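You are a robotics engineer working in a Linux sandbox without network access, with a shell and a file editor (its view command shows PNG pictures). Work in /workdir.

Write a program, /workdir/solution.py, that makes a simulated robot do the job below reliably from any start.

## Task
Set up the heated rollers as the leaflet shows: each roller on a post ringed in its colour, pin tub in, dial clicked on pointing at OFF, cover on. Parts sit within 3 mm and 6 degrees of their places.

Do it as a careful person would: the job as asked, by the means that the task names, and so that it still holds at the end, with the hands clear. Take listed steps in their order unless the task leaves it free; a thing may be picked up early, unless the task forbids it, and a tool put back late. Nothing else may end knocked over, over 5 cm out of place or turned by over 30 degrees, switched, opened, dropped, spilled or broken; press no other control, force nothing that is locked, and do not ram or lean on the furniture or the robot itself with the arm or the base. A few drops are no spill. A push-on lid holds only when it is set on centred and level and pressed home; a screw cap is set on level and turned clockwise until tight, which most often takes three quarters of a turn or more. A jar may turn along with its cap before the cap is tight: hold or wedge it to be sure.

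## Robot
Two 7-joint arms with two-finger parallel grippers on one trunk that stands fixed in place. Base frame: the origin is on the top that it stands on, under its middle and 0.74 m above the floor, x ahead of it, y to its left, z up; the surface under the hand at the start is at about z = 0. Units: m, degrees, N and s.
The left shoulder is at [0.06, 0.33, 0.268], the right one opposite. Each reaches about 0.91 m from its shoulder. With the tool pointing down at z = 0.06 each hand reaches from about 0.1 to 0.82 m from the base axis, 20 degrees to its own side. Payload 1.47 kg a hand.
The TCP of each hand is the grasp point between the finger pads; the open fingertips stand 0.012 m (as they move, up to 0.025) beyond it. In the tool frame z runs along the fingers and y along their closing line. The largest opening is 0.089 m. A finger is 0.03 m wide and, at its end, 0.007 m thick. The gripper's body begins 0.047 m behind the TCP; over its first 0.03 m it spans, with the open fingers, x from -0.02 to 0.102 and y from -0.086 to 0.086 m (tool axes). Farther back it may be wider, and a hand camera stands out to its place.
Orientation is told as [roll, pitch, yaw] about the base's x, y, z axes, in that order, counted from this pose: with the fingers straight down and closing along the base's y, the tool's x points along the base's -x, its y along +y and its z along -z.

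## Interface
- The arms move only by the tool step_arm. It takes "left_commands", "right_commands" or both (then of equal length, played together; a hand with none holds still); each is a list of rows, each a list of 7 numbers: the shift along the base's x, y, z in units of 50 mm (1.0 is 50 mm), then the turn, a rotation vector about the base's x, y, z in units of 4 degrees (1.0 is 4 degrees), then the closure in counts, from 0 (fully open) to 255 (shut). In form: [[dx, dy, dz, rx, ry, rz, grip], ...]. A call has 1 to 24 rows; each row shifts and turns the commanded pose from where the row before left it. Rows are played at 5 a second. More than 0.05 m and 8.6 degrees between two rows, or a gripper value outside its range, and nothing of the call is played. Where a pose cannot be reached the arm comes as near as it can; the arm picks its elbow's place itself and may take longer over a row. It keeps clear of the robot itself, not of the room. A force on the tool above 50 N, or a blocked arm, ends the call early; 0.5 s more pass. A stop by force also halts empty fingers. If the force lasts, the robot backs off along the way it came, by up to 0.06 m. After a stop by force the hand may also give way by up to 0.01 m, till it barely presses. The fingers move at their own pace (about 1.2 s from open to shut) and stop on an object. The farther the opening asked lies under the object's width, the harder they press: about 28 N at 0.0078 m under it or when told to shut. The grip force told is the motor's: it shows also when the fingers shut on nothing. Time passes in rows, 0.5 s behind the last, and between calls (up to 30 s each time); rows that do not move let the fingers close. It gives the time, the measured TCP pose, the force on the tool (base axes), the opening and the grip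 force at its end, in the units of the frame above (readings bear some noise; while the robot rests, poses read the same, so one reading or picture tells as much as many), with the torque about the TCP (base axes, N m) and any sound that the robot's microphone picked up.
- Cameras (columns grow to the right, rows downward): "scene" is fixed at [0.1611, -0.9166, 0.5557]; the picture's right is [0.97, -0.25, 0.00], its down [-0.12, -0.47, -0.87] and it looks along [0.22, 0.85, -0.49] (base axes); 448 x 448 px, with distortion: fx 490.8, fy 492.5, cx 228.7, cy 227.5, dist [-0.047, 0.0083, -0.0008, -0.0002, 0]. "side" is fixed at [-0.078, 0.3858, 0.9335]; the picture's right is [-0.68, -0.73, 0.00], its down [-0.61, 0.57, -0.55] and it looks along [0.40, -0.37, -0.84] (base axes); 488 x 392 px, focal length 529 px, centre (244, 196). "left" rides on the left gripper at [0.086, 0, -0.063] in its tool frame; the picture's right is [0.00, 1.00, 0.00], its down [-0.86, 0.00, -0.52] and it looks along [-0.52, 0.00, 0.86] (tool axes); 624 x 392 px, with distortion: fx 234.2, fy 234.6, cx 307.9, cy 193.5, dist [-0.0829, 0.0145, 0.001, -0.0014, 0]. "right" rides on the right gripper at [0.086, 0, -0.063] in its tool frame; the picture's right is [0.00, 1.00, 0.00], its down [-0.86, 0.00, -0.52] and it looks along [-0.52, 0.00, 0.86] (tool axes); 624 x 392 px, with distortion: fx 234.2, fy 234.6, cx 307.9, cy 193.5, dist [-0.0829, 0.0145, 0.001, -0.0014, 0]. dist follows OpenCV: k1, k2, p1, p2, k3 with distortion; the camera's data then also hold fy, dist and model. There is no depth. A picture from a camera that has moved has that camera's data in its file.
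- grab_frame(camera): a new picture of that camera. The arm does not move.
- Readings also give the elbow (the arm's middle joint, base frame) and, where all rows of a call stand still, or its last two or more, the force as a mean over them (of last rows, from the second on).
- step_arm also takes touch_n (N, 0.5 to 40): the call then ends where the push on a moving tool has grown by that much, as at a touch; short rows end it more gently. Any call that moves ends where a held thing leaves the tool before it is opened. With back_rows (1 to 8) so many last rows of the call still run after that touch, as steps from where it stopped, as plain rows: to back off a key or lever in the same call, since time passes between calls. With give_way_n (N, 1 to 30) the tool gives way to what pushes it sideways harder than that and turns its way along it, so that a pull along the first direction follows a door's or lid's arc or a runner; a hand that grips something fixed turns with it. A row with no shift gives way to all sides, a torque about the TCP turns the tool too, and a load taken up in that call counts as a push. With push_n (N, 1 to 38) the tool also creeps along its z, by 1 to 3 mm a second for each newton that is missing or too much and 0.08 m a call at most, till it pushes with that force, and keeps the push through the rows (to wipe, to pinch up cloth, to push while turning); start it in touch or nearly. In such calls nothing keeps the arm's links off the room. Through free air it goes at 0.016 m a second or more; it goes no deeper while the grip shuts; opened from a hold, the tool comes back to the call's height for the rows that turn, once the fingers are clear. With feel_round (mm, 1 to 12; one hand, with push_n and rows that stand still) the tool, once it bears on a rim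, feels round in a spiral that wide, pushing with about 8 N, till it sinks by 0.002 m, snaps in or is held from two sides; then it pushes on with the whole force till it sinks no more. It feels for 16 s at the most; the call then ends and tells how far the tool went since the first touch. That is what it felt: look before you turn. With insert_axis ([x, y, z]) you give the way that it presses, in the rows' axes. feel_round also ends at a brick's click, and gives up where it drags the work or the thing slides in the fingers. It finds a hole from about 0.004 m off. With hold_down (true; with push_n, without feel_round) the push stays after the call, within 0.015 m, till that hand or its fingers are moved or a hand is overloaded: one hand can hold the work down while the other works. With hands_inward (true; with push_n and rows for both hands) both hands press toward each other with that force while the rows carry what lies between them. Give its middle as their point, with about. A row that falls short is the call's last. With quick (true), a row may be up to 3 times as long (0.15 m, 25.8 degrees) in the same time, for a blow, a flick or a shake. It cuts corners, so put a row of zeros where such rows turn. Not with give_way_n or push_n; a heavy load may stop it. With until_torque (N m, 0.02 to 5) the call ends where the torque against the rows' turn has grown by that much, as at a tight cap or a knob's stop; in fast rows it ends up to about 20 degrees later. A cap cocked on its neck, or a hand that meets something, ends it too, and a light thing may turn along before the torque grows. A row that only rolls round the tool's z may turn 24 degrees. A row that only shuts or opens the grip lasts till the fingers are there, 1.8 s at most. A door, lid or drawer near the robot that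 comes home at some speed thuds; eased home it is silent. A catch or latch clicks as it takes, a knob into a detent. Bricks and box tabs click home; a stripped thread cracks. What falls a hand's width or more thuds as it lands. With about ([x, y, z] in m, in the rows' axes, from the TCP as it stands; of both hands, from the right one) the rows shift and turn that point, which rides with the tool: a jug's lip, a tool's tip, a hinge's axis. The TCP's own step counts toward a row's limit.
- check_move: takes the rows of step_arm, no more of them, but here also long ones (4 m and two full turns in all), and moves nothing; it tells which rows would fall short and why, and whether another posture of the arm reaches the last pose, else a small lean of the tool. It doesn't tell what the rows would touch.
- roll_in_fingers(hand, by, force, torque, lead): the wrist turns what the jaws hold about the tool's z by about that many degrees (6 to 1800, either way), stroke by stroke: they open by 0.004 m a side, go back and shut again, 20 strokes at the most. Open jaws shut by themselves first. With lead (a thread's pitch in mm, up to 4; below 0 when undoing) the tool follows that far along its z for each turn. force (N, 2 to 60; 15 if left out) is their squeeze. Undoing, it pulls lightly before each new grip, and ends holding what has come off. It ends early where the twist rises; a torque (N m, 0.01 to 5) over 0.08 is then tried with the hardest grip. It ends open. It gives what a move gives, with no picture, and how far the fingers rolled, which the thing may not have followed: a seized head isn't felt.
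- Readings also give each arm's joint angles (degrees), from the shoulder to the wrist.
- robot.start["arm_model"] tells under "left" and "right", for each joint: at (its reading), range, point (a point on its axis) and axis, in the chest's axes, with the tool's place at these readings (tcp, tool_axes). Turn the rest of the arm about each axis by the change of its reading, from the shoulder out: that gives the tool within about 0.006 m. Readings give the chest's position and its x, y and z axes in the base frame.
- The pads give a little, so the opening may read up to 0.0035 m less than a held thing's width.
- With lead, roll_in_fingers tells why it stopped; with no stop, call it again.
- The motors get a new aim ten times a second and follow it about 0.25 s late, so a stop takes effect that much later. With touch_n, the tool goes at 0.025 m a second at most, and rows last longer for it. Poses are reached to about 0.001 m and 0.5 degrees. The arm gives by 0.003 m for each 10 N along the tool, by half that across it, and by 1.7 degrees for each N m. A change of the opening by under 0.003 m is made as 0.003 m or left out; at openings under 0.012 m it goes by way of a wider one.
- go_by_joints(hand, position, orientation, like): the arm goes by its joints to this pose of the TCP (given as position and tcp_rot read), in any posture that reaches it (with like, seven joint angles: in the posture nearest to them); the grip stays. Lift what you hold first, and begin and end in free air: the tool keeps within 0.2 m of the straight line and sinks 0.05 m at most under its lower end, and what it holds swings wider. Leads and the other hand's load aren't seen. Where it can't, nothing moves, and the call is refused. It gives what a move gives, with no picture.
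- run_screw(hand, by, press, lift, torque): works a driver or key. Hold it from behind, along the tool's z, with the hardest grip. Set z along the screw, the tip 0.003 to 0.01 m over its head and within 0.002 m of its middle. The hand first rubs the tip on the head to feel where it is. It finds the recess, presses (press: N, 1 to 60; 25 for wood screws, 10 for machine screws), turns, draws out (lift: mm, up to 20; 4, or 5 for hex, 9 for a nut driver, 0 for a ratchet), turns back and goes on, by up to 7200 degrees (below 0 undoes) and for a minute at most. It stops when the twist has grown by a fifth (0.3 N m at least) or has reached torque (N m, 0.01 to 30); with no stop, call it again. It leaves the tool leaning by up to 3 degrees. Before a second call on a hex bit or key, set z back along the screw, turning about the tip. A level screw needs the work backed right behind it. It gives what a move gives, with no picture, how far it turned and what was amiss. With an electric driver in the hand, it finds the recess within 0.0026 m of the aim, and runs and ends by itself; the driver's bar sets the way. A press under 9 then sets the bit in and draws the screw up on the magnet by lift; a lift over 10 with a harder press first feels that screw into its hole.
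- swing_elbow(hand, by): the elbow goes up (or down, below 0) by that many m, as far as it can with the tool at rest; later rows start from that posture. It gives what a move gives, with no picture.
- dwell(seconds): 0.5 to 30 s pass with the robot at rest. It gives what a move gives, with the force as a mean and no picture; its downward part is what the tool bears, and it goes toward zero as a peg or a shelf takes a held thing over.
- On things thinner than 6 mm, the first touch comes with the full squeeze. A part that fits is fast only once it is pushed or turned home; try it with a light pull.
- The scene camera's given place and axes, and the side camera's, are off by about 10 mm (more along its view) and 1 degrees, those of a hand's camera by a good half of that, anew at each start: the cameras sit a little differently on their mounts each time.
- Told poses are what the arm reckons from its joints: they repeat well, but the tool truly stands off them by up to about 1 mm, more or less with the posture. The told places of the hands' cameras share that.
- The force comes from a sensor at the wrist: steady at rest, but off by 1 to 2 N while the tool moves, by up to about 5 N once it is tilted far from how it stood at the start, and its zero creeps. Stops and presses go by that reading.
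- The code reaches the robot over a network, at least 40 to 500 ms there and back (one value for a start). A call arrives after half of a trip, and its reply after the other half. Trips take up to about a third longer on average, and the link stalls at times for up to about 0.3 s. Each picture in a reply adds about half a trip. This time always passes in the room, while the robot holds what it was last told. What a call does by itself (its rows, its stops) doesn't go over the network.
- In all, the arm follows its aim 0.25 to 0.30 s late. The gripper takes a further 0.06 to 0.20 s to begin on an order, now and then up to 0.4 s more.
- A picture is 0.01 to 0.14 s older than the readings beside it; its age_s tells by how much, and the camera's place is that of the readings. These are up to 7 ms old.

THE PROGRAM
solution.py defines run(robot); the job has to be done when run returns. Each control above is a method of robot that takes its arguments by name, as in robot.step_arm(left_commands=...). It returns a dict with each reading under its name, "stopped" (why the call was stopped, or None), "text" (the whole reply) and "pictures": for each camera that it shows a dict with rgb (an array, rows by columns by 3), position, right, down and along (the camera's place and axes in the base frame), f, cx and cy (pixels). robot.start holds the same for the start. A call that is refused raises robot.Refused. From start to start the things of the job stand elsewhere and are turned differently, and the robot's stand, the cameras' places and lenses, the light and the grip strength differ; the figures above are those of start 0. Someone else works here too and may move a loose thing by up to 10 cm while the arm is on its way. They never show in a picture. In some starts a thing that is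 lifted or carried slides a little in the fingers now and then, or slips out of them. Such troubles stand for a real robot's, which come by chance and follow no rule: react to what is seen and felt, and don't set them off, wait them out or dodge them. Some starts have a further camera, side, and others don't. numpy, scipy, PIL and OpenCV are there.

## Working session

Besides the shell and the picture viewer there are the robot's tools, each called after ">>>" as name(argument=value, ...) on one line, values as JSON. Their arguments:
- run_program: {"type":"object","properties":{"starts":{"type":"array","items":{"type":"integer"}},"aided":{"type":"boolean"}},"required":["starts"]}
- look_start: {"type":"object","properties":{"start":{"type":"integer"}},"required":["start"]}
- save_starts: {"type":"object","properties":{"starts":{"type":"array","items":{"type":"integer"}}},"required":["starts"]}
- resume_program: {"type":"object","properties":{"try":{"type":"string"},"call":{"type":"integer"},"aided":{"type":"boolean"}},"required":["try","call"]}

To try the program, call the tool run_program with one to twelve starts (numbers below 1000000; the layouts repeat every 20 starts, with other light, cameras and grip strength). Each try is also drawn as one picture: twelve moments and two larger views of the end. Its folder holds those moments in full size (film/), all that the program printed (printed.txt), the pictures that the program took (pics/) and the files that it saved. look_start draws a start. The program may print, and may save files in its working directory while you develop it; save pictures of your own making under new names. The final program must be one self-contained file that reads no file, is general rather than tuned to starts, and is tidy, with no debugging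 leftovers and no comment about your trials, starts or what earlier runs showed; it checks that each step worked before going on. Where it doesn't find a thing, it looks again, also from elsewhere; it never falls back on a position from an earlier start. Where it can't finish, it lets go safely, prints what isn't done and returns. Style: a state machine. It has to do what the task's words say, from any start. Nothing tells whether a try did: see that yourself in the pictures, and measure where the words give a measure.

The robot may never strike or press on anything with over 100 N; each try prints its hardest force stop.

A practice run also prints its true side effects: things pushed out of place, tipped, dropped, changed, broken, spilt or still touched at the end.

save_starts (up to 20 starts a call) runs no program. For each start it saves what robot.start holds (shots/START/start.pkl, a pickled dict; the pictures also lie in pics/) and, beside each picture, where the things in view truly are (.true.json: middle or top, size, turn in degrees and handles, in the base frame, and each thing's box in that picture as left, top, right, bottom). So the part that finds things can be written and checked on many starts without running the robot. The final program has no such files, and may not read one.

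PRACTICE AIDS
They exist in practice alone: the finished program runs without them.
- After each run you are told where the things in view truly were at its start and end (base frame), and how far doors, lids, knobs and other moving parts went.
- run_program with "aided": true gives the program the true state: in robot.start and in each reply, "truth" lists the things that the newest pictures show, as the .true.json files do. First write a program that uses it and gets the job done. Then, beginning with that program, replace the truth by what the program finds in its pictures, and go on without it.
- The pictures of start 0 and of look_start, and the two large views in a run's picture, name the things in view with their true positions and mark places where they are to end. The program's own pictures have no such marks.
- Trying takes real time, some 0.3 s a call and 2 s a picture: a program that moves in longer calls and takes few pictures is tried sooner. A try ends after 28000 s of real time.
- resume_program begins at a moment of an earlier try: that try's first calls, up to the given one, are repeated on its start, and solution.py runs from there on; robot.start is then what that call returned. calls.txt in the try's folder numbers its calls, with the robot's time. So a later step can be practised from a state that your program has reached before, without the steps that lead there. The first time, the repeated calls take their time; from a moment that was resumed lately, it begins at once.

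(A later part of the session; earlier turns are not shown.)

```bash
cd /workdir/dev; cat src/70_world.py src/50_parts.py
```

```text
# ---------------------------------------------------------------- what is known of the table

class Part:
    """A part at a pose. seat is its place on the heater if it sits there; sure tells that its top has been seen."""

    def __init__(self, kind, pose, seat=None, sure=True):
        self.kind, self.pose, self.seat, self.sure = kind, pose, seat, sure

    def solids(self):
        return self.kind.solids(self.pose)


class World:
    def __init__(self):
        self.heater, self.parts, self.dial_clicked = None, [], False
        self.furnishings, self.boards, self.spots = [], [], []

    def place_heater(self, pose):
        self.heater = Pose.flat(*pose.p[:2], np.arctan2(pose.R[1, 0], pose.R[0, 0]))
        for part in self.parts:
            if part.seat:
                part.pose = self.heater @ part.seat

    def part_solids(self, without=None):
        return [solid for part in self.parts if part is not without for solid in part.solids()]

    def solids(self, without=None):
        return self.furnishings + heater_solids(self.heater) + self.part_solids(without)

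    def screens(self, part):
        """What may hide the part from a camera: not the clear cover, nor a post within the part."""
        solids = self.furnishings + heater_solids(self.heater)
        solids += [solid for other in self.parts if other is not part and other.kind is not COVER for solid in other.solids()]
        return [solid for solid in solids if part.solids()[0].distance(solid.pose.p) > 0]

    def loose(self, kind):
        return [part for part in self.parts if part.kind is kind and not part.seat]

    def neighbours(self, parts):
        """The other loose parts close to these, the nearest first."""
        middles = np.array([part.solids()[0].pose.p for part in parts])
        gaps = {other: distances(other.solids(), middles, 1).min() for other in self.parts if not other.seat and other not in parts}
        return [other for other in sorted(gaps, key=gaps.get) if gaps[other] < 0.12]

    def is_free(self, seat):
        return all(part.seat is not seat for part in self.parts)

    def seat_goals(self, kind):
        return [Part(kind, self.heater @ seat, seat) for seat in kind.seats if self.is_free(seat)]

    def spot_goals(self, part, lying):
        """The part on a few bare places with room for the hand: upright, or lying with its top toward the robot."""
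        kind = part.kind
        room = distances(self.solids(part), self.spots + UP * 0.03, 0.11) - part.solids()[0].radius
        cost = np.linalg.norm(self.spots - (0.38, np.clip(part.pose.p[1], -0.25, 0.25), 0), axis=1) - 3 * room
        spots = []
        for i in np.argsort(cost):
            if room[i] > 0.015 and all(np.linalg.norm(self.spots[i] - spot) > 0.08 for spot in spots):
                spots.append(self.spots[i])
        if not lying:
            return [Part(kind, Pose(spot)) for spot in spots[:4]]
        return [Part(kind, Pose(spot + UP * kind.radius, turn(-Y_AXIS * np.pi / 2)) @ Pose(-UP * kind.height / 2))
                for spot in spots[:4]]

    def is_seated(self, part, views):
        """Whether the views show this part sitting on its seat."""
        kind, screens = part.kind, self.screens(part)
        fit = Fit(part.pose, kind.seat_outlines, views, [0.002] * 3 + [0.002, 0.002, 0.02], screens, (5, 3, 2))
        marked = kind.find_mark(fit.pose, views, screens)
        off = part.pose.step_to(marked or fit.pose)
        log('seated?', kind.name, 'sup %.2f' % fit.support, fit.expected, kind.confirm(fit.pose, views, screens), off[:3] * 1000, np.degrees(off[3:]))
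        return (fit.support > 0.5 and (part in self.parts or kind.confirm(fit.pose, views, screens)) and marked is not None
                and np.linalg.norm(off[:3]) < 0.003 and (len(kind.alike) == 24 or abs(off[5]) < np.radians(5)))

    def check_seats(self, views):
        """Go by the views as to what sits on the heater. Tells whether all is as it was thought to be."""
        before = {part.seat for part in self.parts}
        covered = not self.seat_goals(COVER)
        for kind in KINDS[3:] if covered else KINDS[:-1]:
            known = [part for part in self.parts if part.kind is kind and part.seat]
            for part in known + self.seat_goals(kind) * (kind is not DIAL or self.dial_clicked):
                seated = self.is_seated(part, views)
                self.parts = [other for other in self.parts if other is not part] + [part] * bool(seated)
        return before - {None} == {part.seat for part in self.parts} - {None}

    def forget_loose(self):
        self.parts = [part for part in self.parts if part.seat]

    def find_loose(self, views):
        furnishings, boards, spots = find_furnishings(views, self.heater)
        if len(furnishings + boards) >= len(self.furnishings + self.boards):
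            self.furnishings, self.boards, self.spots = furnishings, boards, spots
        fixed = self.furnishings + heater_solids(self.heater)
        for kind in KINDS:
            missing, others = len(self.seat_goals(kind)), self.part_solids()
            for pose in find_parts(kind, missing, views, fixed, others) if missing else ():
                self.parts.append(Part(kind, pose, sure=kind.top_evidence(pose, views, fixed + others) > 1))
        log('FOUND', [(p.kind.name[:4], p.pose.p.round(3).tolist(), round(p.pose.tilt), p.sure) for p in self.parts if not p.seat])


# ---------------------------------------------------------------- the parts

# A part's frame lies in the middle of its underside, with z toward its top and x toward its mark, if it has one.
RING = circle(8)
NEARBY = grid(span(0.012, 0.0015), span(0.012, 0.0015), *[[0]] * 4)
WORK_LOW, WORK_HIGH = np.array([0.03, -0.68]), np.array([0.68, 0.68])


class Kind:
    """A round part: its size, the colour channel that shows it, and where it belongs on the heater."""

    # In steps of 15 degrees about its axis: where it can be gripped, and which turns leave it looking the same.
    grips, alike = range(24), range(24)
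    yaws, grip_low = [0], 0

    def __init__(self, name, radius, height, channel, seats):
        self.name, self.radius, self.height, self.channel, self.seats = name, radius, height, channel, seats
        self.width = 2 * radius
        levels = np.linspace(0.004, height - 0.004, 5)
        self.core = np.concatenate([RING[k % 2::2] * radius * 0.6 + UP * z for k, z in enumerate(levels)])

    def solids(self, pose):
        return [Cylinder(pose, self.radius, 0, self.height)]

    def outlines(self, eye):
        return cylinder_outlines(eye, self.radius, 0, self.height, self.channel)

    def seat_outlines(self, eye):
        """The outlines that still stand out once the part is on the heater."""
        return self.outlines(eye)

    def doubt(self, view, points):
        """How far what the view shows at these points is neither for nor against this part being there."""
        return np.maximum(0, view.read("roller", points) - view.read(self.channel, points)) * 0.85

    def ways_up(self, pose):
        """The poses in which the part fills about the same space."""
        return [pose, pose @ Pose(UP * self.height, turn(X_AXIS * np.pi))]

    def end_patches(self, view, pose, solids, inner, outer):
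        """For each end that the view shows well: 1 for the top or -1 for the underside, a weight, and
        the points of two circles on it."""
        eye = view.eye().p
        for sign, z in ((1, self.height), (-1, 0)):
            middle = pose.at(UP * z)
            facing = sign * pose.axis @ unit(eye - middle)
            pixels_per_mm = facing * view.focal[0] * 0.001 / np.linalg.norm(eye - middle)
            circles = pose.at([circle(24) * inner + UP * z, circle(24) * outer + UP * z])
            if pixels_per_mm > 0.25 and view.sees(circles.reshape(-1, 3), solids).mean() > 0.9:
                yield sign, pixels_per_mm, circles

    def top_pattern(self, chart, views, level):
        """The chart terms that show such a part standing on this level, if its colour alone won't do."""
        return []

    def confirm(self, pose, views, solids):
        return presence(self, pose.at(self.core), views, solids)[0].mean() > 0.7

    def find_mark(self, pose, views, solids):
        """The pose turned about its axis so that x points at the part's mark; None if no mark is seen.
        A part without a mark gets its y level."""
        return pose @ Pose(R=turn(UP * np.arctan2(pose.R[2, 1], pose.R[2, 0])))


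class Roller(Kind):
    DOT_RADIUS = 0.004

    def __init__(self, colour, radius):
        seats = [Pose(place + UP * PLATE_TOP) for other, place in POSTS if other == colour]
        super().__init__(colour + " roller", radius, 0.068, colour, seats)
        self.mouth = POST_TOP - PLATE_TOP

    def outlines(self, eye, low=0):
        dot = [disc_outline(UP * self.height, self.DOT_RADIUS, "white", 8)] if eye[2] > self.height + 0.04 else []
        return cylinder_outlines(eye, self.radius, low, self.height, self.channel, (low == 0, True)) + dot

    def seat_outlines(self, eye):
        return self.outlines(eye, 0.035)

    def top_evidence(self, pose, views, solids):
        """Above 0 if the closed end, with its white dot, is where the pose has the top."""
        evidence = 0
        for view in views:
            for sign, weight, circles in self.end_patches(view, pose, solids, 0.0015, 0.008):
                dot, rest = np.median(view.read("white", circles), axis=1)
                evidence += sign * weight * np.clip((dot - rest - 0.08) / 0.08, -1, 1)
        return evidence


class Tub(Kind):
    BODY_RADIUS, LID_LOW = 0.023, 0.042

    def __init__(self):
        super().__init__("pin tub", 0.024, 0.050, "yellow", [Pose(WELL + UP * BODY_TOP, turn(-UP * np.pi / 2))])
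        self.mouth = WELL_TOP - BODY_TOP

    def outlines(self, eye):
        return (cylinder_outlines(eye, self.BODY_RADIUS, 0, self.LID_LOW, "yellow", (True, False))
                + cylinder_outlines(eye, self.radius, self.LID_LOW, self.height, "white"))

    def seat_outlines(self, eye):
        return cylinder_outlines(eye, self.radius, self.LID_LOW, self.height, "white", (True, False))[:1]

    def doubt(self, view, points):
        return view.read("pale", points) * 0.95

    def top_pattern(self, chart, views, level):
        white = chart.lay(views, level + self.height, "white")
        yellow = chart.lay(views, level + 0.01, "yellow", best=True)
        return [(white, np.r_[RING * 0.008, circle(16) * 0.019], 1), (white, circle(24) * 0.036, -1),
                (yellow, circle(16) * 0.018, 0.3)]

    def confirm(self, pose, views, solids):
        wall = np.concatenate([circle(24) * self.BODY_RADIUS + UP * z for z in (0.016, 0.026, 0.036)])
        for view in views:
            near = pose.at(wall[wall @ unit(pose.local(view.eye().p) * (1, 1, 0)) > 0.5 * self.BODY_RADIUS])
            if (view.read("yellow", near) * view.sees(near, solids)).sum() > 6:
                return True
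        return False

    def top_evidence(self, pose, views, solids):
        """Above 0 if the white lid is where the pose has the top."""
        evidence = 0
        for view in views:
            outward = unit(pose.local(view.eye().p) * (1, 1, 0)) * self.BODY_RADIUS
            bands = pose.at([outward + UP * 0.004, outward + UP * (self.height - 0.004)])
            if view.sees(bands, solids).all():
                evidence += 0.5 * (view.read("yellow", bands) @ (1, -1))
            for sign, weight, circles in self.end_patches(view, pose, solids, 0.005, 0.015):
                evidence += sign * weight * (1 - 2 * view.read("yellow", circles).mean())
        return evidence


class Dial(Kind):
    alike, yaws = [0], np.radians(np.arange(0, 360, 15))
    POINTER = np.outer(np.linspace(0.006, 0.014, 5), X_AXIS)

    def __init__(self):
        pointing = turn_between(X_AXIS, OFF_DIRECTION)
        super().__init__("dial", 0.017, 0.018, "black", [Pose(SPINDLE + UP * BODY_TOP, pointing)])
        self.mouth = SPINDLE_TOP - BODY_TOP

    def outlines(self, eye):
        return cylinder_outlines(eye, self.radius - 0.0003, 0, self.height, "dark")

    def top_pattern(self, chart, views, level):
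        dark, spark = chart.lay(views, level + self.height / 2, "dark"), chart.lay(views, level + self.height, "spark")
        blank = np.array([point for point in np.r_[RING * 0.006, circle(16) * 0.012] if point[0] < 0.002 or abs(point[1]) > 0.006])
        return [(dark, blank, 0.5), (dark, circle(24) * 0.028, -0.5), (spark, self.POINTER, 1), (spark, blank, -3),
                (spark, circle(24) * 0.022, -3)]

    def confirm(self, pose, views, solids):
        return presence(self, pose.at(self.core), views, solids)[0].mean() > 0.55 and self.top_evidence(pose, views, solids) > 0

    def top_evidence(self, pose, views, solids):
        """Above 0 if the white pointer is on the end where the pose has the top."""
        evidence = 0
        for view in views:
            for sign, weight, circles in self.end_patches(view, pose, solids, 0.008, 0.012):
                white = view.read("white", circles).mean(0)
                evidence += sign * weight * np.clip((white.max() - np.median(white) - 0.08) / 0.08, -1, 1)
        return evidence

    def find_mark(self, pose, views, solids):
        face = grid(*[np.arange(-0.0156, 0.0157, 0.0004)] * 2, [self.height])
        face = face[np.hypot(face[:, 0], face[:, 1]) < 0.0145]
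        lines = []
        for view in views:
            distance = np.linalg.norm(view.eye().p - pose.p)
            if pose.axis @ (view.eye().p - pose.p) > 0.35 * distance and view.sees(pose.at(face), solids).mean() > 0.8:
                white = view.read("white", pose.at(face))
                white -= np.median(white)
                weights = ramp(white, 0.35 * white.max(), 0.7 * white.max())
                weights *= np.linalg.norm(face - face[white.argmax()], axis=1) < 0.013
                if white.max() > 0.12:
                    sizes, axes = np.linalg.eigh(np.cov(face[:, :2].T, aweights=weights))
                    line = axes[:, 1] * np.sign(axes[:, 1] @ (weights @ face[:, :2]))
                    lines += [line / distance ** 3] * int(sizes[1] > 3 * sizes[0])
        if not lines:
            return None
        x, y = np.sum(lines, 0)
        return pose @ Pose(R=turn(UP * np.arctan2(y, x)))


class Cover(Kind):
    grips, alike = [0, 12], [0, 12]
    yaws, grip_low = np.radians(np.arange(0, 180, 6)), 0.085
    HALF, ROOF = np.array([0.120, 0.095]), 0.085
    HANDLE_LOW, HANDLE_HIGH = np.array([-0.0345, -0.0087, 0.085]), np.array([0.0345, 0.0087, 0.1125])

    def __init__(self):
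        super().__init__("cover", 0.0088, 0.113, "pale", [Pose(PLATE_MIDDLE + UP * BODY_TOP)])
        self.mouth = PLATE_TOP - BODY_TOP
        self.core = grid(np.linspace(-0.028, 0.028, 7), (-0.003, 0.003), (0.093, 0.106))

    def solids(self, pose):
        return [Box(pose, np.r_[-self.HALF, 0], np.r_[self.HALF, self.ROOF]),
                Box(pose, self.HANDLE_LOW, self.HANDLE_HIGH)]

    def outlines(self, eye):
        return box_outlines(eye, self.HANDLE_LOW, self.HANDLE_HIGH, "white")

    def doubt(self, view, points):
        return np.zeros(points.shape[:-1])

    def top_pattern(self, chart, views, level):
        white = chart.lay(views, level + 0.104, "white")
        return [(white, self.core, 1), (white, border(self.HANDLE_HIGH[:2], 0.016), -1)]

    def ways_up(self, pose):
        return [pose]

    def top_evidence(self, pose, views, solids):
        return 9.0

    def find_mark(self, pose, views, solids):
        return pose


ROLLERS = [Roller("pink", 0.019), Roller("purple", 0.016), Roller("teal", 0.0125)]
TUB, DIAL, COVER = Tub(), Dial(), Cover()
KINDS = ROLLERS + [TUB, DIAL, COVER]


def presence(kind, points, views, solids):
    """How far the views agree that the points lie within such a part, and how many views tell."""
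    votes, voices = np.zeros((2, len(points)))
    for view in views:
        seen = view.sees(points, solids)
        votes += seen * view.read(kind.channel, points)
        voices += seen * (1 - kind.doubt(view, points))
    return votes / np.maximum(voices, 0.5), voices


def fit_part(kind, pose, views, solids, shift=0.006, lean=0.2, reaches=(6, 4, 2.5, 2)):
    return Fit(pose, kind.outlines, views, [shift] * 3 + [lean] * 3, solids, reaches)


def rested(kind, pose, degrees=1, metres=0.001):
    """The pose made to stand or lie exactly on the table or a board, or None if it is too far from that."""
    tilt = 90 * round(pose.tilt / 90)
    middle = pose.at(UP * kind.height / 2)
    half = kind.radius if tilt == 90 else kind.height / 2
    height = half + BOARD_TOP * (middle[2] - half > BOARD_TOP / 2)
    if abs(tilt - pose.tilt) > degrees or abs(height - middle[2]) > metres:
        return None
    axis = unit(pose.axis * (1 - UP if tilt == 90 else UP))
    return Pose(np.r_[middle[:2], height], turn_between(pose.axis, axis) @ pose.R) @ Pose(-UP * kind.height / 2)


def refit_part(kind, pose, views, solids):
    """Fit a part whose height and tilt are known; one that rests flat is kept so."""
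    flat = rested(kind, pose)
    spread = [0.003, 0.003, 1e-4, 1e-3, 1e-3, 0.05] if flat else [0.001] * 3 + [0.03] * 3
    pose = search(flat or pose, kind.outlines, views, NEARBY, solids)
    return Fit(pose, kind.outlines, views, spread, solids, (5, 3, 2, 2))


def settle(kind, pose, views, solids):
    """The fit of a part near this rough pose; it rests flat unless the views speak against that."""
    free = fit_part(kind, pose, views, solids, reaches=(5, 4, 3, 3, 2, 2))
    flat = rested(kind, free.pose, 22, 0.007)
    if not flat:
        return free
    slight = np.linalg.norm(flat.axis - free.pose.axis) * (kind.height - kind.grip_low) < 0.0025
    flat = refit_part(kind, flat, views, solids)
    return flat if flat.support > free.support - (0.25 if slight else 0.05) else free


def propose_anyhow(kind, views, solids, blocked):
    """Yields likely poses of a round part, from the space that the views agree to be filled by its colour.
    The caller may add solids to blocked meanwhile."""
    cell, shape = 0.006, (108, 228, 24)
    points = grid(*[np.arange(n) for n in shape]) * cell + np.r_[WORK_LOW, cell / 2]
    coarse = points.reshape(shape + (3,))[1::3, 1::3, 1::3]
    share, voices = presence(kind, coarse.reshape(-1, 3), views, ())
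    likely = binary_dilation(((share > 0.3) & (share * voices > 0.7)).reshape(coarse.shape[:3]), np.ones((3, 3, 3)))
    index = np.flatnonzero(np.kron(likely, np.ones((3, 3, 3), bool)))
    index = index[distances(solids, points[index]) > 0]
    share, voices = presence(kind, points[index], views, solids)
    filled = np.zeros(len(points))
    filled[index] = np.minimum(share, 1) * ramp(share * voices, 0.7, 1.5)
    index = index[filled[index] > 0.6]

    tilts = [np.eye(3)] + [turn(axis * np.radians(tilt)) for tilt in (20, 40, 60, 75, 90) for axis in circle(tilt // 4 + 2)]
    middle = UP * kind.height / 2
    offsets = np.round((kind.core - middle) @ np.transpose(tilts, (0, 2, 1)) / cell).astype(int)
    cells = np.stack(np.unravel_index(index, shape), 1)[:, None, None] + offsets
    scores = filled[np.ravel_multi_index(cells.T, shape, mode="clip")].T.mean(2)
    axis_z = np.array(tilts)[:, 2, 2]
    lowest = points[index, 2:] - axis_z * kind.height / 2 - np.sqrt(1 - axis_z ** 2) * kind.radius
    scores -= 2 * np.clip(lowest, 0, 0.06) + 0.03 * (axis_z < 1) + (lowest < -0.005)
    best = scores.max(1, initial=0)
    for _ in range(len(kind.seats) + 8):
        best[distances(blocked, points[index]) < 0.6 * min(kind.radius, kind.height / 2)] = 0
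        if best.max(initial=0) < 0.55:
            return
        i = best.argmax()
        best[np.linalg.norm(points[index] - points[index[i]], axis=1) < 0.012] = 0
        yield Pose(points[index[i]], tilts[scores[i].argmax()]) @ Pose(-middle)


def propose_standing(kind, views, solids):
    """Yields likely poses of a part that stands on the table, a board or the heater, from the look of its top."""
    chart = Chart(0.003, WORK_LOW - 0.05, WORK_HIGH + 0.05)
    proposals = []
    for level in (BOARD_TOP * 0.7, BODY_TOP + 0.002):
        terms = kind.top_pattern(chart, views, level)
        if terms:
            allowed = chart.outside(solids, level + 0.013) * chart.well_seen(views, level + kind.height)
            proposals += [(score, pose.shifted(UP * level))
                          for score, pose in islice(chart.matches(terms, kind.yaws, allowed), 4) if score > 0.12]
    yield from (pose for _, pose in sorted(proposals, key=lambda proposal: -proposal[0]))


def find_parts(kind, count, views, solids, others):
    """Up to count poses of such parts. solids may hide them; others are the solids of the parts already known."""
    found, blocked = [], list(others)
    proposals = propose_standing(kind, views, solids)
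    if kind is not COVER:
        proposals = chain(proposals, propose_anyhow(kind, views, solids, blocked))
    for pose in proposals:
        around = solids + blocked
        pose = search(pose, kind.outlines, views, NEARBY, around)
        pose = fit_part(kind, pose, views, around, 0.003, 0.05, (5, 4, 3)).pose
        fit = max((settle(kind, way, views, around) for way in kind.ways_up(pose)),
                  key=lambda fit: np.tanh(kind.top_evidence(fit.pose, views, around)) + 4 * fit.support)
        if (fit.support > 0.45 and (fit.hits >= 8).sum() >= 2 and kind.confirm(fit.pose, views, solids)
                and distances(blocked + [TABLE], fit.pose.at(kind.core)).min() > 0):
            found.append(kind.find_mark(fit.pose, views, around) or fit.pose)
            blocked += kind.solids(fit.pose)
            if len(found) == count:
                break
    return found
```

```bash
cd /workdir/dev; cat src/30_view.py src/40_heater.py src/45_room.py
```

```text
# ---------------------------------------------------------------- pictures

HUES = {"pink": (336, 19, 0.24), "purple": (266, 24, 0.28), "teal": (181, 24, 0.26),
        "yellow": (45, 10, 0.60), "wood": (29, 13, 0.25), "blue": (220, 15, 0.55)}


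def ramp(value, low, high):
    return np.clip((value - low) / (high - low), 0, 1)


def neutral_gain(pictures):
    """Channel gains that turn the pale parts of these pictures grey."""
    pixels = np.concatenate([picture["rgb"][::3, ::3].reshape(-1, 3) for picture in pictures]) / 255
    top = pixels.max(1)
    pale = pixels[(top > 0.5) & (top < 0.98) & (top - pixels.min(1) < 0.25 * top)]
    if len(pale) < 100:
        return np.ones(3)
    return 1 / np.median(pale / pale.mean(1, keepdims=True), axis=0)


class Camera:
    """What is learnt about one hand camera: its colour cast and how it truly sits on its mount."""

    def __init__(self, gain):
        self.gain = gain
        self.correction = np.zeros(6)
        self.calibrated = False


class View:
    """One picture of a hand camera. tool is the TCP's pose; links are the robot's solids that may show in it."""

    def __init__(self, picture, camera, tool, opening, links=()):
        self.camera, self.tool, self.opening, self.links = camera, tool, opening, links
        self.rgb = picture["rgb"]
        axes = np.c_[picture["right"], picture["down"], picture["along"]]
        self.told = Pose(picture["position"], Rotation.from_matrix(axes).as_matrix())
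        self.focal = np.array([picture["f"], picture.get("fy", picture["f"])], float)
        self.centre = np.array([picture["cx"], picture["cy"]], float)
        self.dist = np.array(picture.get("dist", np.zeros(5)), float)
        self.size = np.array(self.rgb.shape[1::-1])
        self.cache = {}

    def eye(self, correction=None):
        correction = self.camera.correction if correction is None else correction
        return self.told @ Pose(correction[:3], turn(correction[3:]))

    def project(self, points, eye=None):
        q = (eye or self.eye()).local(points)
        depth = np.maximum(q[..., 2], 1e-3)
        x, y = q[..., 0] / depth, q[..., 1] / depth
        k1, k2, p1, p2, k3 = self.dist
        r = np.minimum(x * x + y * y, 4.0)
        bend = 1 + r * (k1 + r * (k2 + r * k3))
        return np.stack([x * bend + 2 * p1 * x * y + p2 * (r + 2 * x * x),
                         y * bend + p1 * (r + 2 * y * y) + 2 * p2 * x * y], -1) * self.focal + self.centre

    def on_level(self, pixels, z):
        """Where the pixels' lines of sight meet the height z."""
        matrix = np.array([[self.focal[0], 0, self.centre[0]], [0, self.focal[1], self.centre[1]], [0, 0, 1]])
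        plain = cv2.undistortPoints(np.array(pixels, float).reshape(-1, 1, 2), matrix, self.dist).reshape(-1, 2)
        eye = self.eye()
        rays = np.c_[plain, np.ones(len(plain))] @ eye.R.T
        return eye.p + rays * ((z - eye.p[2]) / np.minimum(rays[:, 2], -1e-3))[:, None]

    def channel(self, name):
        if name not in self.cache:
            self.cache[name] = self.compute(name).astype(np.float32)
        return self.cache[name]

    def compute(self, name):
        if name == "colour":
            return self.rgb / 255 * self.camera.gain
        if name == "hsv":
            return cv2.cvtColor(cv2.GaussianBlur(self.channel("colour"), (0, 0), 0.7), cv2.COLOR_RGB2HSV)
        hue, saturation, value = self.channel("hsv").transpose(2, 0, 1)
        if name == "white":
            return value * (1 - saturation)
        if name == "dark":
            return -0.5 * np.log(value + 0.06)
        if name == "grey":
            return ramp(saturation, 0.36, 0.26) * ramp(value, 0.1, 0.16)
        if name == "roller":
            return np.max([self.channel(colour) for colour in ("pink", "purple", "teal")], 0)
        if name == "pale":
            return self.channel("grey") * ramp(value, 0.55, 0.7)
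        if name == "black":
            dark = cv2.morphologyEx(self.channel("dark"), cv2.MORPH_CLOSE, np.ones((5, 5)))
            return ramp(cv2.morphologyEx(dark, cv2.MORPH_TOPHAT, np.ones((51, 51))), 0.1, 0.25)
        if name == "spark":
            return cv2.morphologyEx(self.channel("white"), cv2.MORPH_TOPHAT, np.ones((7, 7)))
        middle, spread, least = HUES[name]
        off = np.abs((hue - middle + 180) % 360 - 180)
        return (ramp(off, spread + 4, spread - 4) * ramp(saturation, least - 0.06, least + 0.06)
                * ramp(value, 0.05, 0.10))

    def free(self):
        """1 where the picture is neither hidden by the robot nor at its border."""
        key = ("free", self.camera.calibrated)
        if key not in self.cache:
            rows, columns = self.size[::-1] // 8
            ground = self.on_level(grid(np.arange(rows), np.arange(columns))[:, ::-1] * 8 + 3.5, 0)
            hidden = np.zeros(len(ground), bool)
            for link in self.links:
                hidden |= crosses(link, ground, self.eye().p, 0)
            mask = cv2.resize(np.uint8(~hidden).reshape(rows, columns), tuple(self.size), 0, 0, 0, cv2.INTER_NEAREST)
            for solid in finger_solids(self.opening) + PALM_SOLIDS:
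                pixels = np.clip(self.project(self.tool.at(solid.corners())), -2000, 2000)
                cv2.fillConvexPoly(mask, cv2.convexHull(np.round(pixels).astype(np.int32)), 0)
            width = 5 if self.camera.calibrated else 41
            mask = cv2.erode(mask, np.ones((width, width), np.uint8))
            mask[:3], mask[-3:], mask[:, :3], mask[:, -3:] = 0, 0, 0, 0
            self.cache[key] = mask.astype(np.float32)
        return self.cache[key]

    def read(self, name, points):
        return sample(self.channel(name), self.project(points))

    def sees(self, points, solids=(), margin=0.0005):
        """Which points lie in the picture with none of the solids before them."""
        seen = sample(self.free(), self.project(points)) > 0.99
        eye = self.eye().p
        for solid in solids:
            index = np.flatnonzero(seen)
            if len(index):
                seen[index] = ~crosses(solid, points[index], eye, margin)
        return seen


def crosses(solid, points, eye, margin):
    """Whether the lines from the points to the eye pass through the solid."""
    start, end = solid.pose.local(points), solid.pose.local(eye)
    along = end - start
    along[np.abs(along) < 1e-9] = 1e-9
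    round_solid = isinstance(solid, Cylinder)
    half = (solid.half[[0, 0, 1]] if round_solid else solid.half) + margin
    first, second = (-half - start) / along, (half - start) / along
    enter, leave = np.minimum(first, second).max(1), np.maximum(first, second).min(1)
    if round_solid:
        a, b = (along[:, :2] ** 2).sum(1), (along[:, :2] * start[:, :2]).sum(1)
        root = np.sqrt(np.maximum(b * b - a * ((start[:, :2] ** 2).sum(1) - half[0] ** 2), 0))
        enter, leave = np.maximum(enter, (-b - root) / a), np.minimum(leave, (-b + root) / a)
    return np.maximum(enter, 0.002 / np.linalg.norm(along, axis=1)) < np.minimum(leave, 1)


def sample(image, pixels):
    flat = np.clip(pixels.reshape(-1, 2), -9, 9999).astype(np.float32)
    count = len(flat)
    flat = np.concatenate([flat, np.zeros((1024 - count % 1024, 2), np.float32)]).reshape(-1, 1024, 2)
    values = cv2.remap(image, flat, None, cv2.INTER_LINEAR, borderMode=cv2.BORDER_REPLICATE)
    return values.reshape((-1,) + image.shape[2:])[:count].reshape(pixels.shape[:-1] + image.shape[2:])


class Outline:
    """Points on a thing's edge in its own frame, with the edge's direction, the way out of it,
    and the channel that is higher inside than outside."""

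    def __init__(self, points, tangents, outward, channel):
        self.points, self.channel = points, channel
        self.tangents = np.broadcast_to(tangents, points.shape)
        self.outward = np.broadcast_to(outward, points.shape)


def disc_outline(centre, radius, channel, count=24):
    ring = circle(count)
    return Outline(centre + ring * radius, np.cross(UP, ring), ring, channel)


def line_outline(start, end, outward, channel, count):
    share = np.linspace(0.06, 0.94, count)[:, None]
    return Outline(start + share * (end - start), unit(end - start), np.array(outward, float), channel)


def cylinder_outlines(eye, radius, low, high, channel, ends=(True, True), bevel=0.001):
    """The silhouette of a cylinder on the z axis as seen from eye."""
    ring = circle(28)
    facing, distance = ring @ eye > radius, np.hypot(eye[0], eye[1])
    outlines = []
    for z, sign, wanted in ((low, -1, ends[0]), (high, 1, ends[1])):
        rim = ring[facing != (sign * (eye[2] - z) > 0)]
        if wanted and len(rim):
            from_side = np.abs(rim @ eye - radius)[:, None] > abs(eye[2] - z)
            points = rim * radius + UP * z - bevel * np.where(from_side, rim, sign * UP)
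            outlines.append(Outline(points, np.cross(UP, rim), rim + sign * UP, channel))
    if distance > radius * 1.05:
        for sign in (-1, 1):
            side = turn(UP * sign * np.arccos(radius / distance)) @ unit([eye[0], eye[1], 0])
            count = int(np.clip((high - low) / 0.005, 3, 12))
            outlines.append(line_outline(side * radius + UP * low, side * radius + UP * high, side, channel, count))
    return outlines


def box_outlines(eye, low, high, channel, spacing=0.004):
    """The silhouette of an upright box as seen from eye."""
    bounds = np.array([low, high], float)
    outlines = []
    for i, j, k in ((0, 1, 2), (1, 2, 0), (2, 0, 1)):
        for side_i, side_j in grid((0, 1), (0, 1)):
            outward, start = np.zeros(3), bounds[0].copy()
            outward[[i, j]] = 2 * side_i - 1, 2 * side_j - 1
            start[[i, j]] = bounds[side_i, i], bounds[side_j, j]
            facing = (eye - start) * outward > 0
            if facing[i] != facing[j]:
                end = start.copy()
                end[k] = bounds[1, k]
                outlines.append(line_outline(start, end, outward, channel, int((end[k] - start[k]) / spacing) + 1))
    return outlines


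def rectangle_outlines(frame, half, channel):
    """The edges of a rectangle that lies in the frame's x-y plane."""
    outlines = []
    for i, sign in grid((0, 1), (-1, 1)):
        outward, along = frame.R[:, i] * sign, frame.R[:, 1 - i] * half[1 - i]
        middle = frame.p + outward * half[i]
        outlines.append(line_outline(middle - along, middle + along, outward, channel, 24))
    return outlines


class Silhouette:
    """The points of a thing's outlines that a view should show, with their pixels and the way out across them."""

    def __init__(self, view, pose, outlines, solids=()):
        self.view = view
        points, tangents, outward = (np.concatenate([getattr(o, name) for o in outlines])
                                     for name in ("points", "tangents", "outward"))
        seen = view.sees(pose.at(points), solids)
        self.points, self.channels = points[seen], np.concatenate([[o.channel] * len(o.points) for o in outlines])[seen]
        self.least = np.where(np.isin(self.channels, list(HUES)), 0.35, 0.07)
        self.pixels, ahead, beyond = view.project(pose.at([points, points + 1e-4 * tangents, points + 1e-4 * outward]))[:, seen]
        self.normals = unit((ahead - self.pixels)[:, ::-1] * (1, -1))
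        self.normals *= np.where(((beyond - self.pixels) * self.normals).sum(1) < 0, -1, 1)[:, None]

    def read(self, pixels):
        """Each point's channel at its row of pixels."""
        values = np.zeros(pixels.shape[:2])
        for name in np.unique(self.channels):
            values[self.channels == name] = sample(self.view.channel(name), pixels[self.channels == name])
        return values

    def contrast(self, points):
        """How sharp the outline is in the picture, for each of several places of its points."""
        pixels, out = self.view.project(points).transpose(1, 0, 2), 1.5 * self.normals[:, None]
        drop = self.read(pixels - out) - self.read(pixels + out)
        return np.clip(drop / (2.5 * self.least[:, None]), -0.5, 1).sum(0)


def search(pose, outlines, views, steps, solids=(), pivot=None):
    """The pose at which the views show the sharpest outline, of those that these steps of the pivot give."""
    frame = pose @ (pivot or Pose(R=pose.R.T))
    turns, scores = turn(steps[:, 3:]), -0.01 * np.linalg.norm(steps, axis=1)
    for view in views:
        silhouette = Silhouette(view, pose, outlines(pose.local(view.eye().p)), solids)
        points = frame.local(pose.at(silhouette.points))
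        scores += silhouette.contrast(frame.at(points @ turns.transpose(0, 2, 1) + steps[:, None, :3]))
    best = scores.argmax()
    return frame @ Pose(steps[best, :3], turns[best]) @ frame.inverse() @ pose


def span(half, step):
    return np.arange(-half, half + step / 2, step)


class Edges:
    """Where a view shows the edges that a thing at this pose should have, searched within reach pixels."""

    def __init__(self, view, pose, outlines, reach, solids=()):
        silhouette = Silhouette(view, pose, outlines, solids)
        points, pixels, normals = silhouette.points, silhouette.pixels, silhouette.normals
        self.view, self.expected = view, len(points)

        offsets = span(reach + 1.5, 0.5)
        profiles = silhouette.read(pixels[:, None] + offsets[:, None] * normals[:, None])
        offsets = offsets[3:-3]
        drop = profiles[:, :-6] + profiles[:, 1:-5] - profiles[:, 5:-1] - profiles[:, 6:]
        best = np.argmax(drop * (1 - 0.4 * (offsets / reach) ** 2), 1)
        strong = drop[np.arange(len(best)), best] / 2 > silhouette.least

        # The colour's change across the edge, summed up, places it to a fraction of a pixel.
        found = offsets[best]
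        for _ in range(2):
            across = found[:, None] + span(2.25, 0.5)
            colours = sample(view.channel("colour"), pixels[:, None] + across[..., None] * normals[:, None])
            outside = colours[:, -2:].mean(1, keepdims=True)
            change = colours[:, :2].mean(1, keepdims=True) - outside
            share = ((colours - outside) * change).sum(2) / ((change ** 2).sum(2) + 1e-6)
            found = found + np.clip(0.5 * share.sum(1) - 2.5, -1, 1)
        good = strong & (sample(view.free(), pixels + (found[:, None] + 1) * normals) > 0.99)
        self.points, self.normals = points[good], normals[good]
        self.targets = ((pixels * normals).sum(1) + found)[good]

    def misfit(self, pose, eye=None):
        return (self.view.project(pose.at(self.points), eye) * self.normals).sum(1) - self.targets


class Fit:
    """A pose drawn onto the edges of several views. support is the share of its outline that they show."""

    def __init__(self, pose, outlines, views, spread, solids=(), reaches=(6, 4, 2.5, 2), pivot=None):
        """spread is how far the pose may be off, along and about the axes of the pivot, a frame on the thing;
        without one, along and about those of the base."""
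        pivot = pivot or Pose(R=pose.R.T)
        start = pose @ pivot

        def prior(step):
            return (start.step_to(pose.nudged(step) @ pivot).reshape(2, 3) @ start.R).ravel() / spread

        for reach in reaches:
            edges = [Edges(view, pose, outlines(pose.local(view.eye().p)), reach, solids) for view in views]
            step = solve_robust(lambda x: np.concatenate([e.misfit(pose.nudged(x)) for e in edges]),
                                np.zeros(6), prior, 0.6 * reach, 3)
            pose = pose.nudged(step)
        self.pose = pose
        self.hits = np.array([(np.abs(e.misfit(pose)) < 1.2).sum() for e in edges])
        self.expected = np.array([e.expected for e in edges])
        self.support = self.hits.sum() / max(self.expected.sum(), 12)


# ---------------------------------------------------------------- the heater

TABLE_LOW, TABLE_HIGH = np.array([-0.02, -0.9]), np.array([0.72, 0.9])
BOARD_TOP = 0.008

# The heater's frame lies on the table under its middle: x toward the controls, y toward the pink row.
BODY_HALF, BODY_TOP = np.array([0.1675, 0.1025]), 0.042
PLATE_MIDDLE, PLATE_HALF, PLATE_TOP = np.array([-0.0425, 0, 0]), np.array([0.115, 0.090]), 0.050
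POST_TOP, POST_CHAMFER = 0.102, 0.0025
POST_RADIUS = {"pink": 0.012, "purple": 0.009, "teal": 0.006}
RING_RADIUS = {"pink": 0.022, "purple": 0.019, "teal": 0.0155}
POSTS = ([("pink", PLATE_MIDDLE + (0.070 * k, 0.056, 0)) for k in (-1, 0, 1)]
         + [("purple", PLATE_MIDDLE + (0.056 * k, -0.002, 0)) for k in (-1.5, -0.5, 0.5, 1.5)]
         + [("teal", PLATE_MIDDLE + (0.056 * k, -0.058, 0)) for k in (-1.5, -0.5, 0.5, 1.5)])
WELL, WELL_RADIUS, WELL_TOP = np.array([0.123, 0.052, 0]), 0.028, 0.054
SPINDLE, SPINDLE_TOP = np.array([0.123, -0.050, 0]), 0.052
OFF_DIRECTION = Y_AXIS


def heater_solids(pose):
    solids = [Box(pose, np.r_[-BODY_HALF, 0], np.r_[BODY_HALF, BODY_TOP]),
              Box(pose @ Pose(PLATE_MIDDLE), np.r_[-PLATE_HALF, BODY_TOP], np.r_[PLATE_HALF, PLATE_TOP]),
              Cylinder(pose @ Pose(WELL), WELL_RADIUS, BODY_TOP, WELL_TOP),
              Cylinder(pose @ Pose(SPINDLE), 0.003, BODY_TOP, SPINDLE_TOP)]
    return solids + post_solids(pose)


def post_solids(pose, top=POST_TOP):
    return [Cylinder(pose @ Pose(place), POST_RADIUS[colour], PLATE_TOP, top) for colour, place in POSTS]


def heater_outlines(eye):
    outlines = []
    for colour, place in POSTS:
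        outlines.append(disc_outline(place + UP * PLATE_TOP, RING_RADIUS[colour], colour))
        tip = disc_outline(place + UP * (POST_TOP - POST_CHAMFER), POST_RADIUS[colour], "white", 16)
        far = tip.outward @ (eye - place) < 0
        outlines.append(Outline(tip.points[far], tip.tangents[far], tip.outward[far], "white"))
    for i, sign in grid((0, 1), (-1, 1)):
        outward, half = np.eye(3)[i] * sign, np.eye(3)[1 - i] * PLATE_HALF[1 - i]
        middle = PLATE_MIDDLE + outward * PLATE_HALF[i]
        middle = middle + UP * (BODY_TOP if (eye - middle) @ outward > 0 else PLATE_TOP - 0.001)
        outlines.append(line_outline(middle - half, middle + half, outward, "dark", 24))
    return outlines


class Chart:
    """A grid over the table on which views are laid out at some height."""

    def __init__(self, cell, low=TABLE_LOW, high=TABLE_HIGH):
        self.cell, self.low = cell, np.array(low, float)
        axes = [np.arange(a, b, cell) for a, b in zip(low, high)]
        self.shape = tuple(len(axis) for axis in axes)
        self.xy = grid(*axes)

    def lay(self, views, z, channel, best=False):
        """A channel's mean over the views that show each cell at height z, or its highest value."""
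        points = np.c_[self.xy, np.full(len(self.xy), z)]
        seen = np.array([view.sees(points) for view in views])
        values = np.array([view.read(channel, points) for view in views]) * seen
        chart = values.max(0) if best else values.sum(0) / np.maximum(seen.sum(0), 1)
        return chart.reshape(self.shape).astype(np.float32)

    def well_seen(self, views, z):
        points = np.c_[self.xy, np.full(len(self.xy), z)]
        seen = np.uint8(np.sum([view.sees(points) for view in views], 0) >= 2).reshape(self.shape)
        width = int(0.1 / self.cell)
        return cv2.erode(seen, np.ones((width, width), np.uint8), borderValue=0)

    def outside(self, solids, z):
        points = np.c_[self.xy, np.full(len(self.xy), z)]
        return (distances(solids, points) > 0.004).reshape(self.shape).astype(np.float32)

    def read(self, chart, points):
        return sample(chart, ((points[..., :2] - self.low) / self.cell)[..., ::-1])

    def matches(self, terms, yaws, allowed=1):
        """Yields scores and flat poses for a pattern, the best first.
        terms are (chart, points in the thing's frame, weight)."""
        scores = np.zeros((len(yaws),) + self.shape, np.float32)
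        for score, yaw in zip(scores, yaws):
            for chart, points, weight in terms:
                cells = np.round(points @ turn(UP * yaw).T / self.cell).astype(int)[:, :2]
                half = np.abs(cells).max()
                kernel = np.zeros((2 * half + 1, 2 * half + 1), np.float32)
                np.add.at(kernel, tuple((cells + half).T), weight / len(cells))
                score += cv2.filter2D(chart, -1, kernel, borderType=cv2.BORDER_CONSTANT)
        best, best_yaw = (scores.max(0) * allowed).ravel(), scores.argmax(0).ravel()
        while True:
            i = best.argmax()
            yield float(best[i]), Pose.flat(*self.xy[i], yaws[best_yaw[i]])
            best[np.linalg.norm(self.xy - self.xy[i], axis=1) < 0.025] = 0

    def match(self, terms, yaws):
        return next(self.matches(terms, yaws))


def spot_heater(views):
    """The heater's rough pose from the pattern of its rings, or None."""
    chart = Chart(0.004)
    terms = []
    for colour, radius in RING_RADIUS.items():
        seen = chart.lay(views, PLATE_TOP, colour)
        rings = [place + circle(8) * radius * 0.7 for other, place in POSTS if other == colour]
        terms.append((cv2.GaussianBlur(seen, (0, 0), 0.8), np.concatenate(rings), 1 / 3))
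    score, pose = chart.match(terms, np.radians(np.arange(0, 360, 3)))
    return pose if score > 0.3 else None


def fit_heater(pose, views, spread, solids=(), reaches=(6, 4, 2.5, 2)):
    return Fit(pose, heater_outlines, views, spread, post_solids(pose, POST_TOP - 0.006) + list(solids), reaches)


def calibrate(camera, views, pose):
    """Find how the camera sits on its mount from its views of the heater. Gives the heater's fit."""
    spread = np.r_[0.03, 0.03, 0.0003, 0.001, 0.001, 0.2, [0.006] * 3, [0.012] * 3] / 6
    state = np.r_[np.zeros(6), camera.correction]
    posts = post_solids(pose, POST_TOP - 0.006)
    for reach in (14, 10, 7, 4, 2.5, 2):
        now = pose.nudged(state[:6])
        camera.correction = state[6:]
        edges = [Edges(view, now, heater_outlines(now.local(view.eye().p)), reach, posts) for view in views]
        state = solve_robust(
            lambda x: np.concatenate([e.misfit(pose.nudged(x[:6]), e.view.eye(x[6:])) for e in edges]),
            state, lambda x: x / spread, 0.6 * reach)
        posts = post_solids(pose.nudged(state[:6]), POST_TOP - 0.006)
    camera.correction, camera.calibrated = state[6:], True
    return fit_heater(pose.nudged(state[:6]), views, [1e-4] * 6, reaches=(2,))


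# ---------------------------------------------------------------- what else stands on the table

TABLE = Box(Pose(), (-0.5, -1.2, -0.2), (1, 1.2, 0))
BACK_WALL = Box(Pose(), (0.69, -1.2, 0), (1, 1.2, 1.2))
ANY_CLUTTER = [Box(Pose(), (0, -1, 0), (0.7, 1, 0.16)), Box(Pose(), (0.57, -0.45, 0), (0.7, 0.45, 0.27))]

# Half sizes and heights: of the bins with the colour and height of the cloth in them, and of the boards.
BINS = [((0.145, 0.115), 0.090, "pink", 0.16), ((0.150, 0.080), 0.050, "blue", 0.09)]
BOARDS = [(0.140, 0.125), (0.115, 0.125)]

# The leaflet's frame lies under the middle of its lower edge; the sheet leans back along x.
SHEET_HALF, SHEET_SLOPE = np.array([0.1485, 0.210]), np.radians(62)
SHEET = Pose(R=turn(-Y_AXIS * SHEET_SLOPE)) @ Pose((SHEET_HALF[0], 0, 0.002))
FLAT_SPREAD = np.array([0.01, 0.01, 1e-4, 1e-4, 1e-4, 0.05])


def border(half, out):
    """Points all round a rectangle, that far outside it."""
    return np.concatenate([edge.points for edge in rectangle_outlines(Pose(), np.add(half, out), None)])


def find_leaflet(views, chart, wood):
    foot = line_outline(-Y_AXIS * SHEET_HALF[1], Y_AXIS * SHEET_HALF[1], -X_AXIS, None, 40).points
    ends = grid((0.01, 0.02, 0.03, 0.04), (-1, 1), (0,))
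    behind = np.r_[foot + 0.008 * X_AXIS, foot + 0.04 * X_AXIS, ends * (1, SHEET_HALF[1] - 0.008, 0)]
    paper = chart.lay(views, 0.03, "pale") * chart.outside([BACK_WALL], 0.03)
    terms = [(wood, foot - 0.008 * X_AXIS, 0.3), (wood, ends * (1, SHEET_HALF[1] + 0.008, 0), 0.2),
             (wood, behind, -0.5), (paper, np.r_[foot + 0.03 * X_AXIS, foot + 0.07 * X_AXIS], 0.5)]
    score, pose = chart.match(terms, np.radians(np.arange(-24, 25, 1.5)))
    if score < 0.6:
        return ANY_CLUTTER[1:]
    pose = Fit(pose, lambda eye: rectangle_outlines(SHEET, SHEET_HALF, "white"), views, FLAT_SPREAD).pose
    return [Box(pose @ SHEET, np.r_[-SHEET_HALF, -0.02], np.r_[SHEET_HALF, 0]),
            Box(pose, (0.07, -SHEET_HALF[1], 0), (0.2, SHEET_HALF[1], 0.12))]


def find_bin(views, chart, wood, half, top, cloth, cloth_top):
    white = chart.lay(views, top, "white")
    inside = np.r_[border(half, -0.04), border(half, -0.06)]
    terms = [(white, border(half, -0.002), 1), (white, border(half, 0.008), -1), (wood, border(half, -0.008), -0.3),
             (wood, border(half, 0.008), 0.3), (chart.lay(views, top, cloth), inside, 0.4)]
    score, pose = chart.match(terms, np.radians(np.arange(-12, 13, 3)))
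    if score < 0.3:
        return []
    pose = Fit(pose, lambda eye: rectangle_outlines(Pose(UP * top), half, "white"), views, FLAT_SPREAD).pose
    half = np.array(half)
    return [Box(pose, np.r_[-half, 0], np.r_[half, top]), Box(pose, np.r_[0.03 - half, 0], np.r_[half - 0.03, cloth_top])]


def find_board(views, chart, wood, half, taken):
    grey = chart.lay(views, BOARD_TOP, "grey", best=True) * chart.outside(taken, 0.004) * (1 - wood)
    terms = [(grey, np.r_[border(half, -0.005), border(half, -0.03)], 0.7), (wood, border(half, 0.006), 0.3)]
    score, pose = chart.match(terms, np.radians(np.arange(-12, 13, 3)))
    return [Box(pose, np.r_[np.negative(half), 0], np.r_[half, BOARD_TOP])] if score > 0.7 else []


def find_furnishings(views, heater):
    """The solids of the leaflet and the bins, those of the boards, and places where the table is bare."""
    chart = Chart(0.004)
    wood = chart.lay(views, 0, "wood", best=True)
    tall = find_leaflet(views, chart, wood)
    for sizes in BINS:
        tall += find_bin(views, chart, wood, *sizes)
    boards = []
    for half in BOARDS:
        boards += find_board(views, chart, wood, half, tall + boards + heater_solids(heater))
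    places = grid(np.arange(0.12, 0.63, 0.03), np.arange(-0.57, 0.58, 0.03), [0.0])
    bare = chart.read(cv2.erode(cv2.medianBlur(wood, 5), np.ones((23, 23))), places) > 0.5
    on_board = distances(boards, places[:, None] + circle(8) * 0.045 + UP * 0.004).max(1) < 0
    return tall, boards, np.r_[places[bare], places[on_board] + UP * BOARD_TOP]
```

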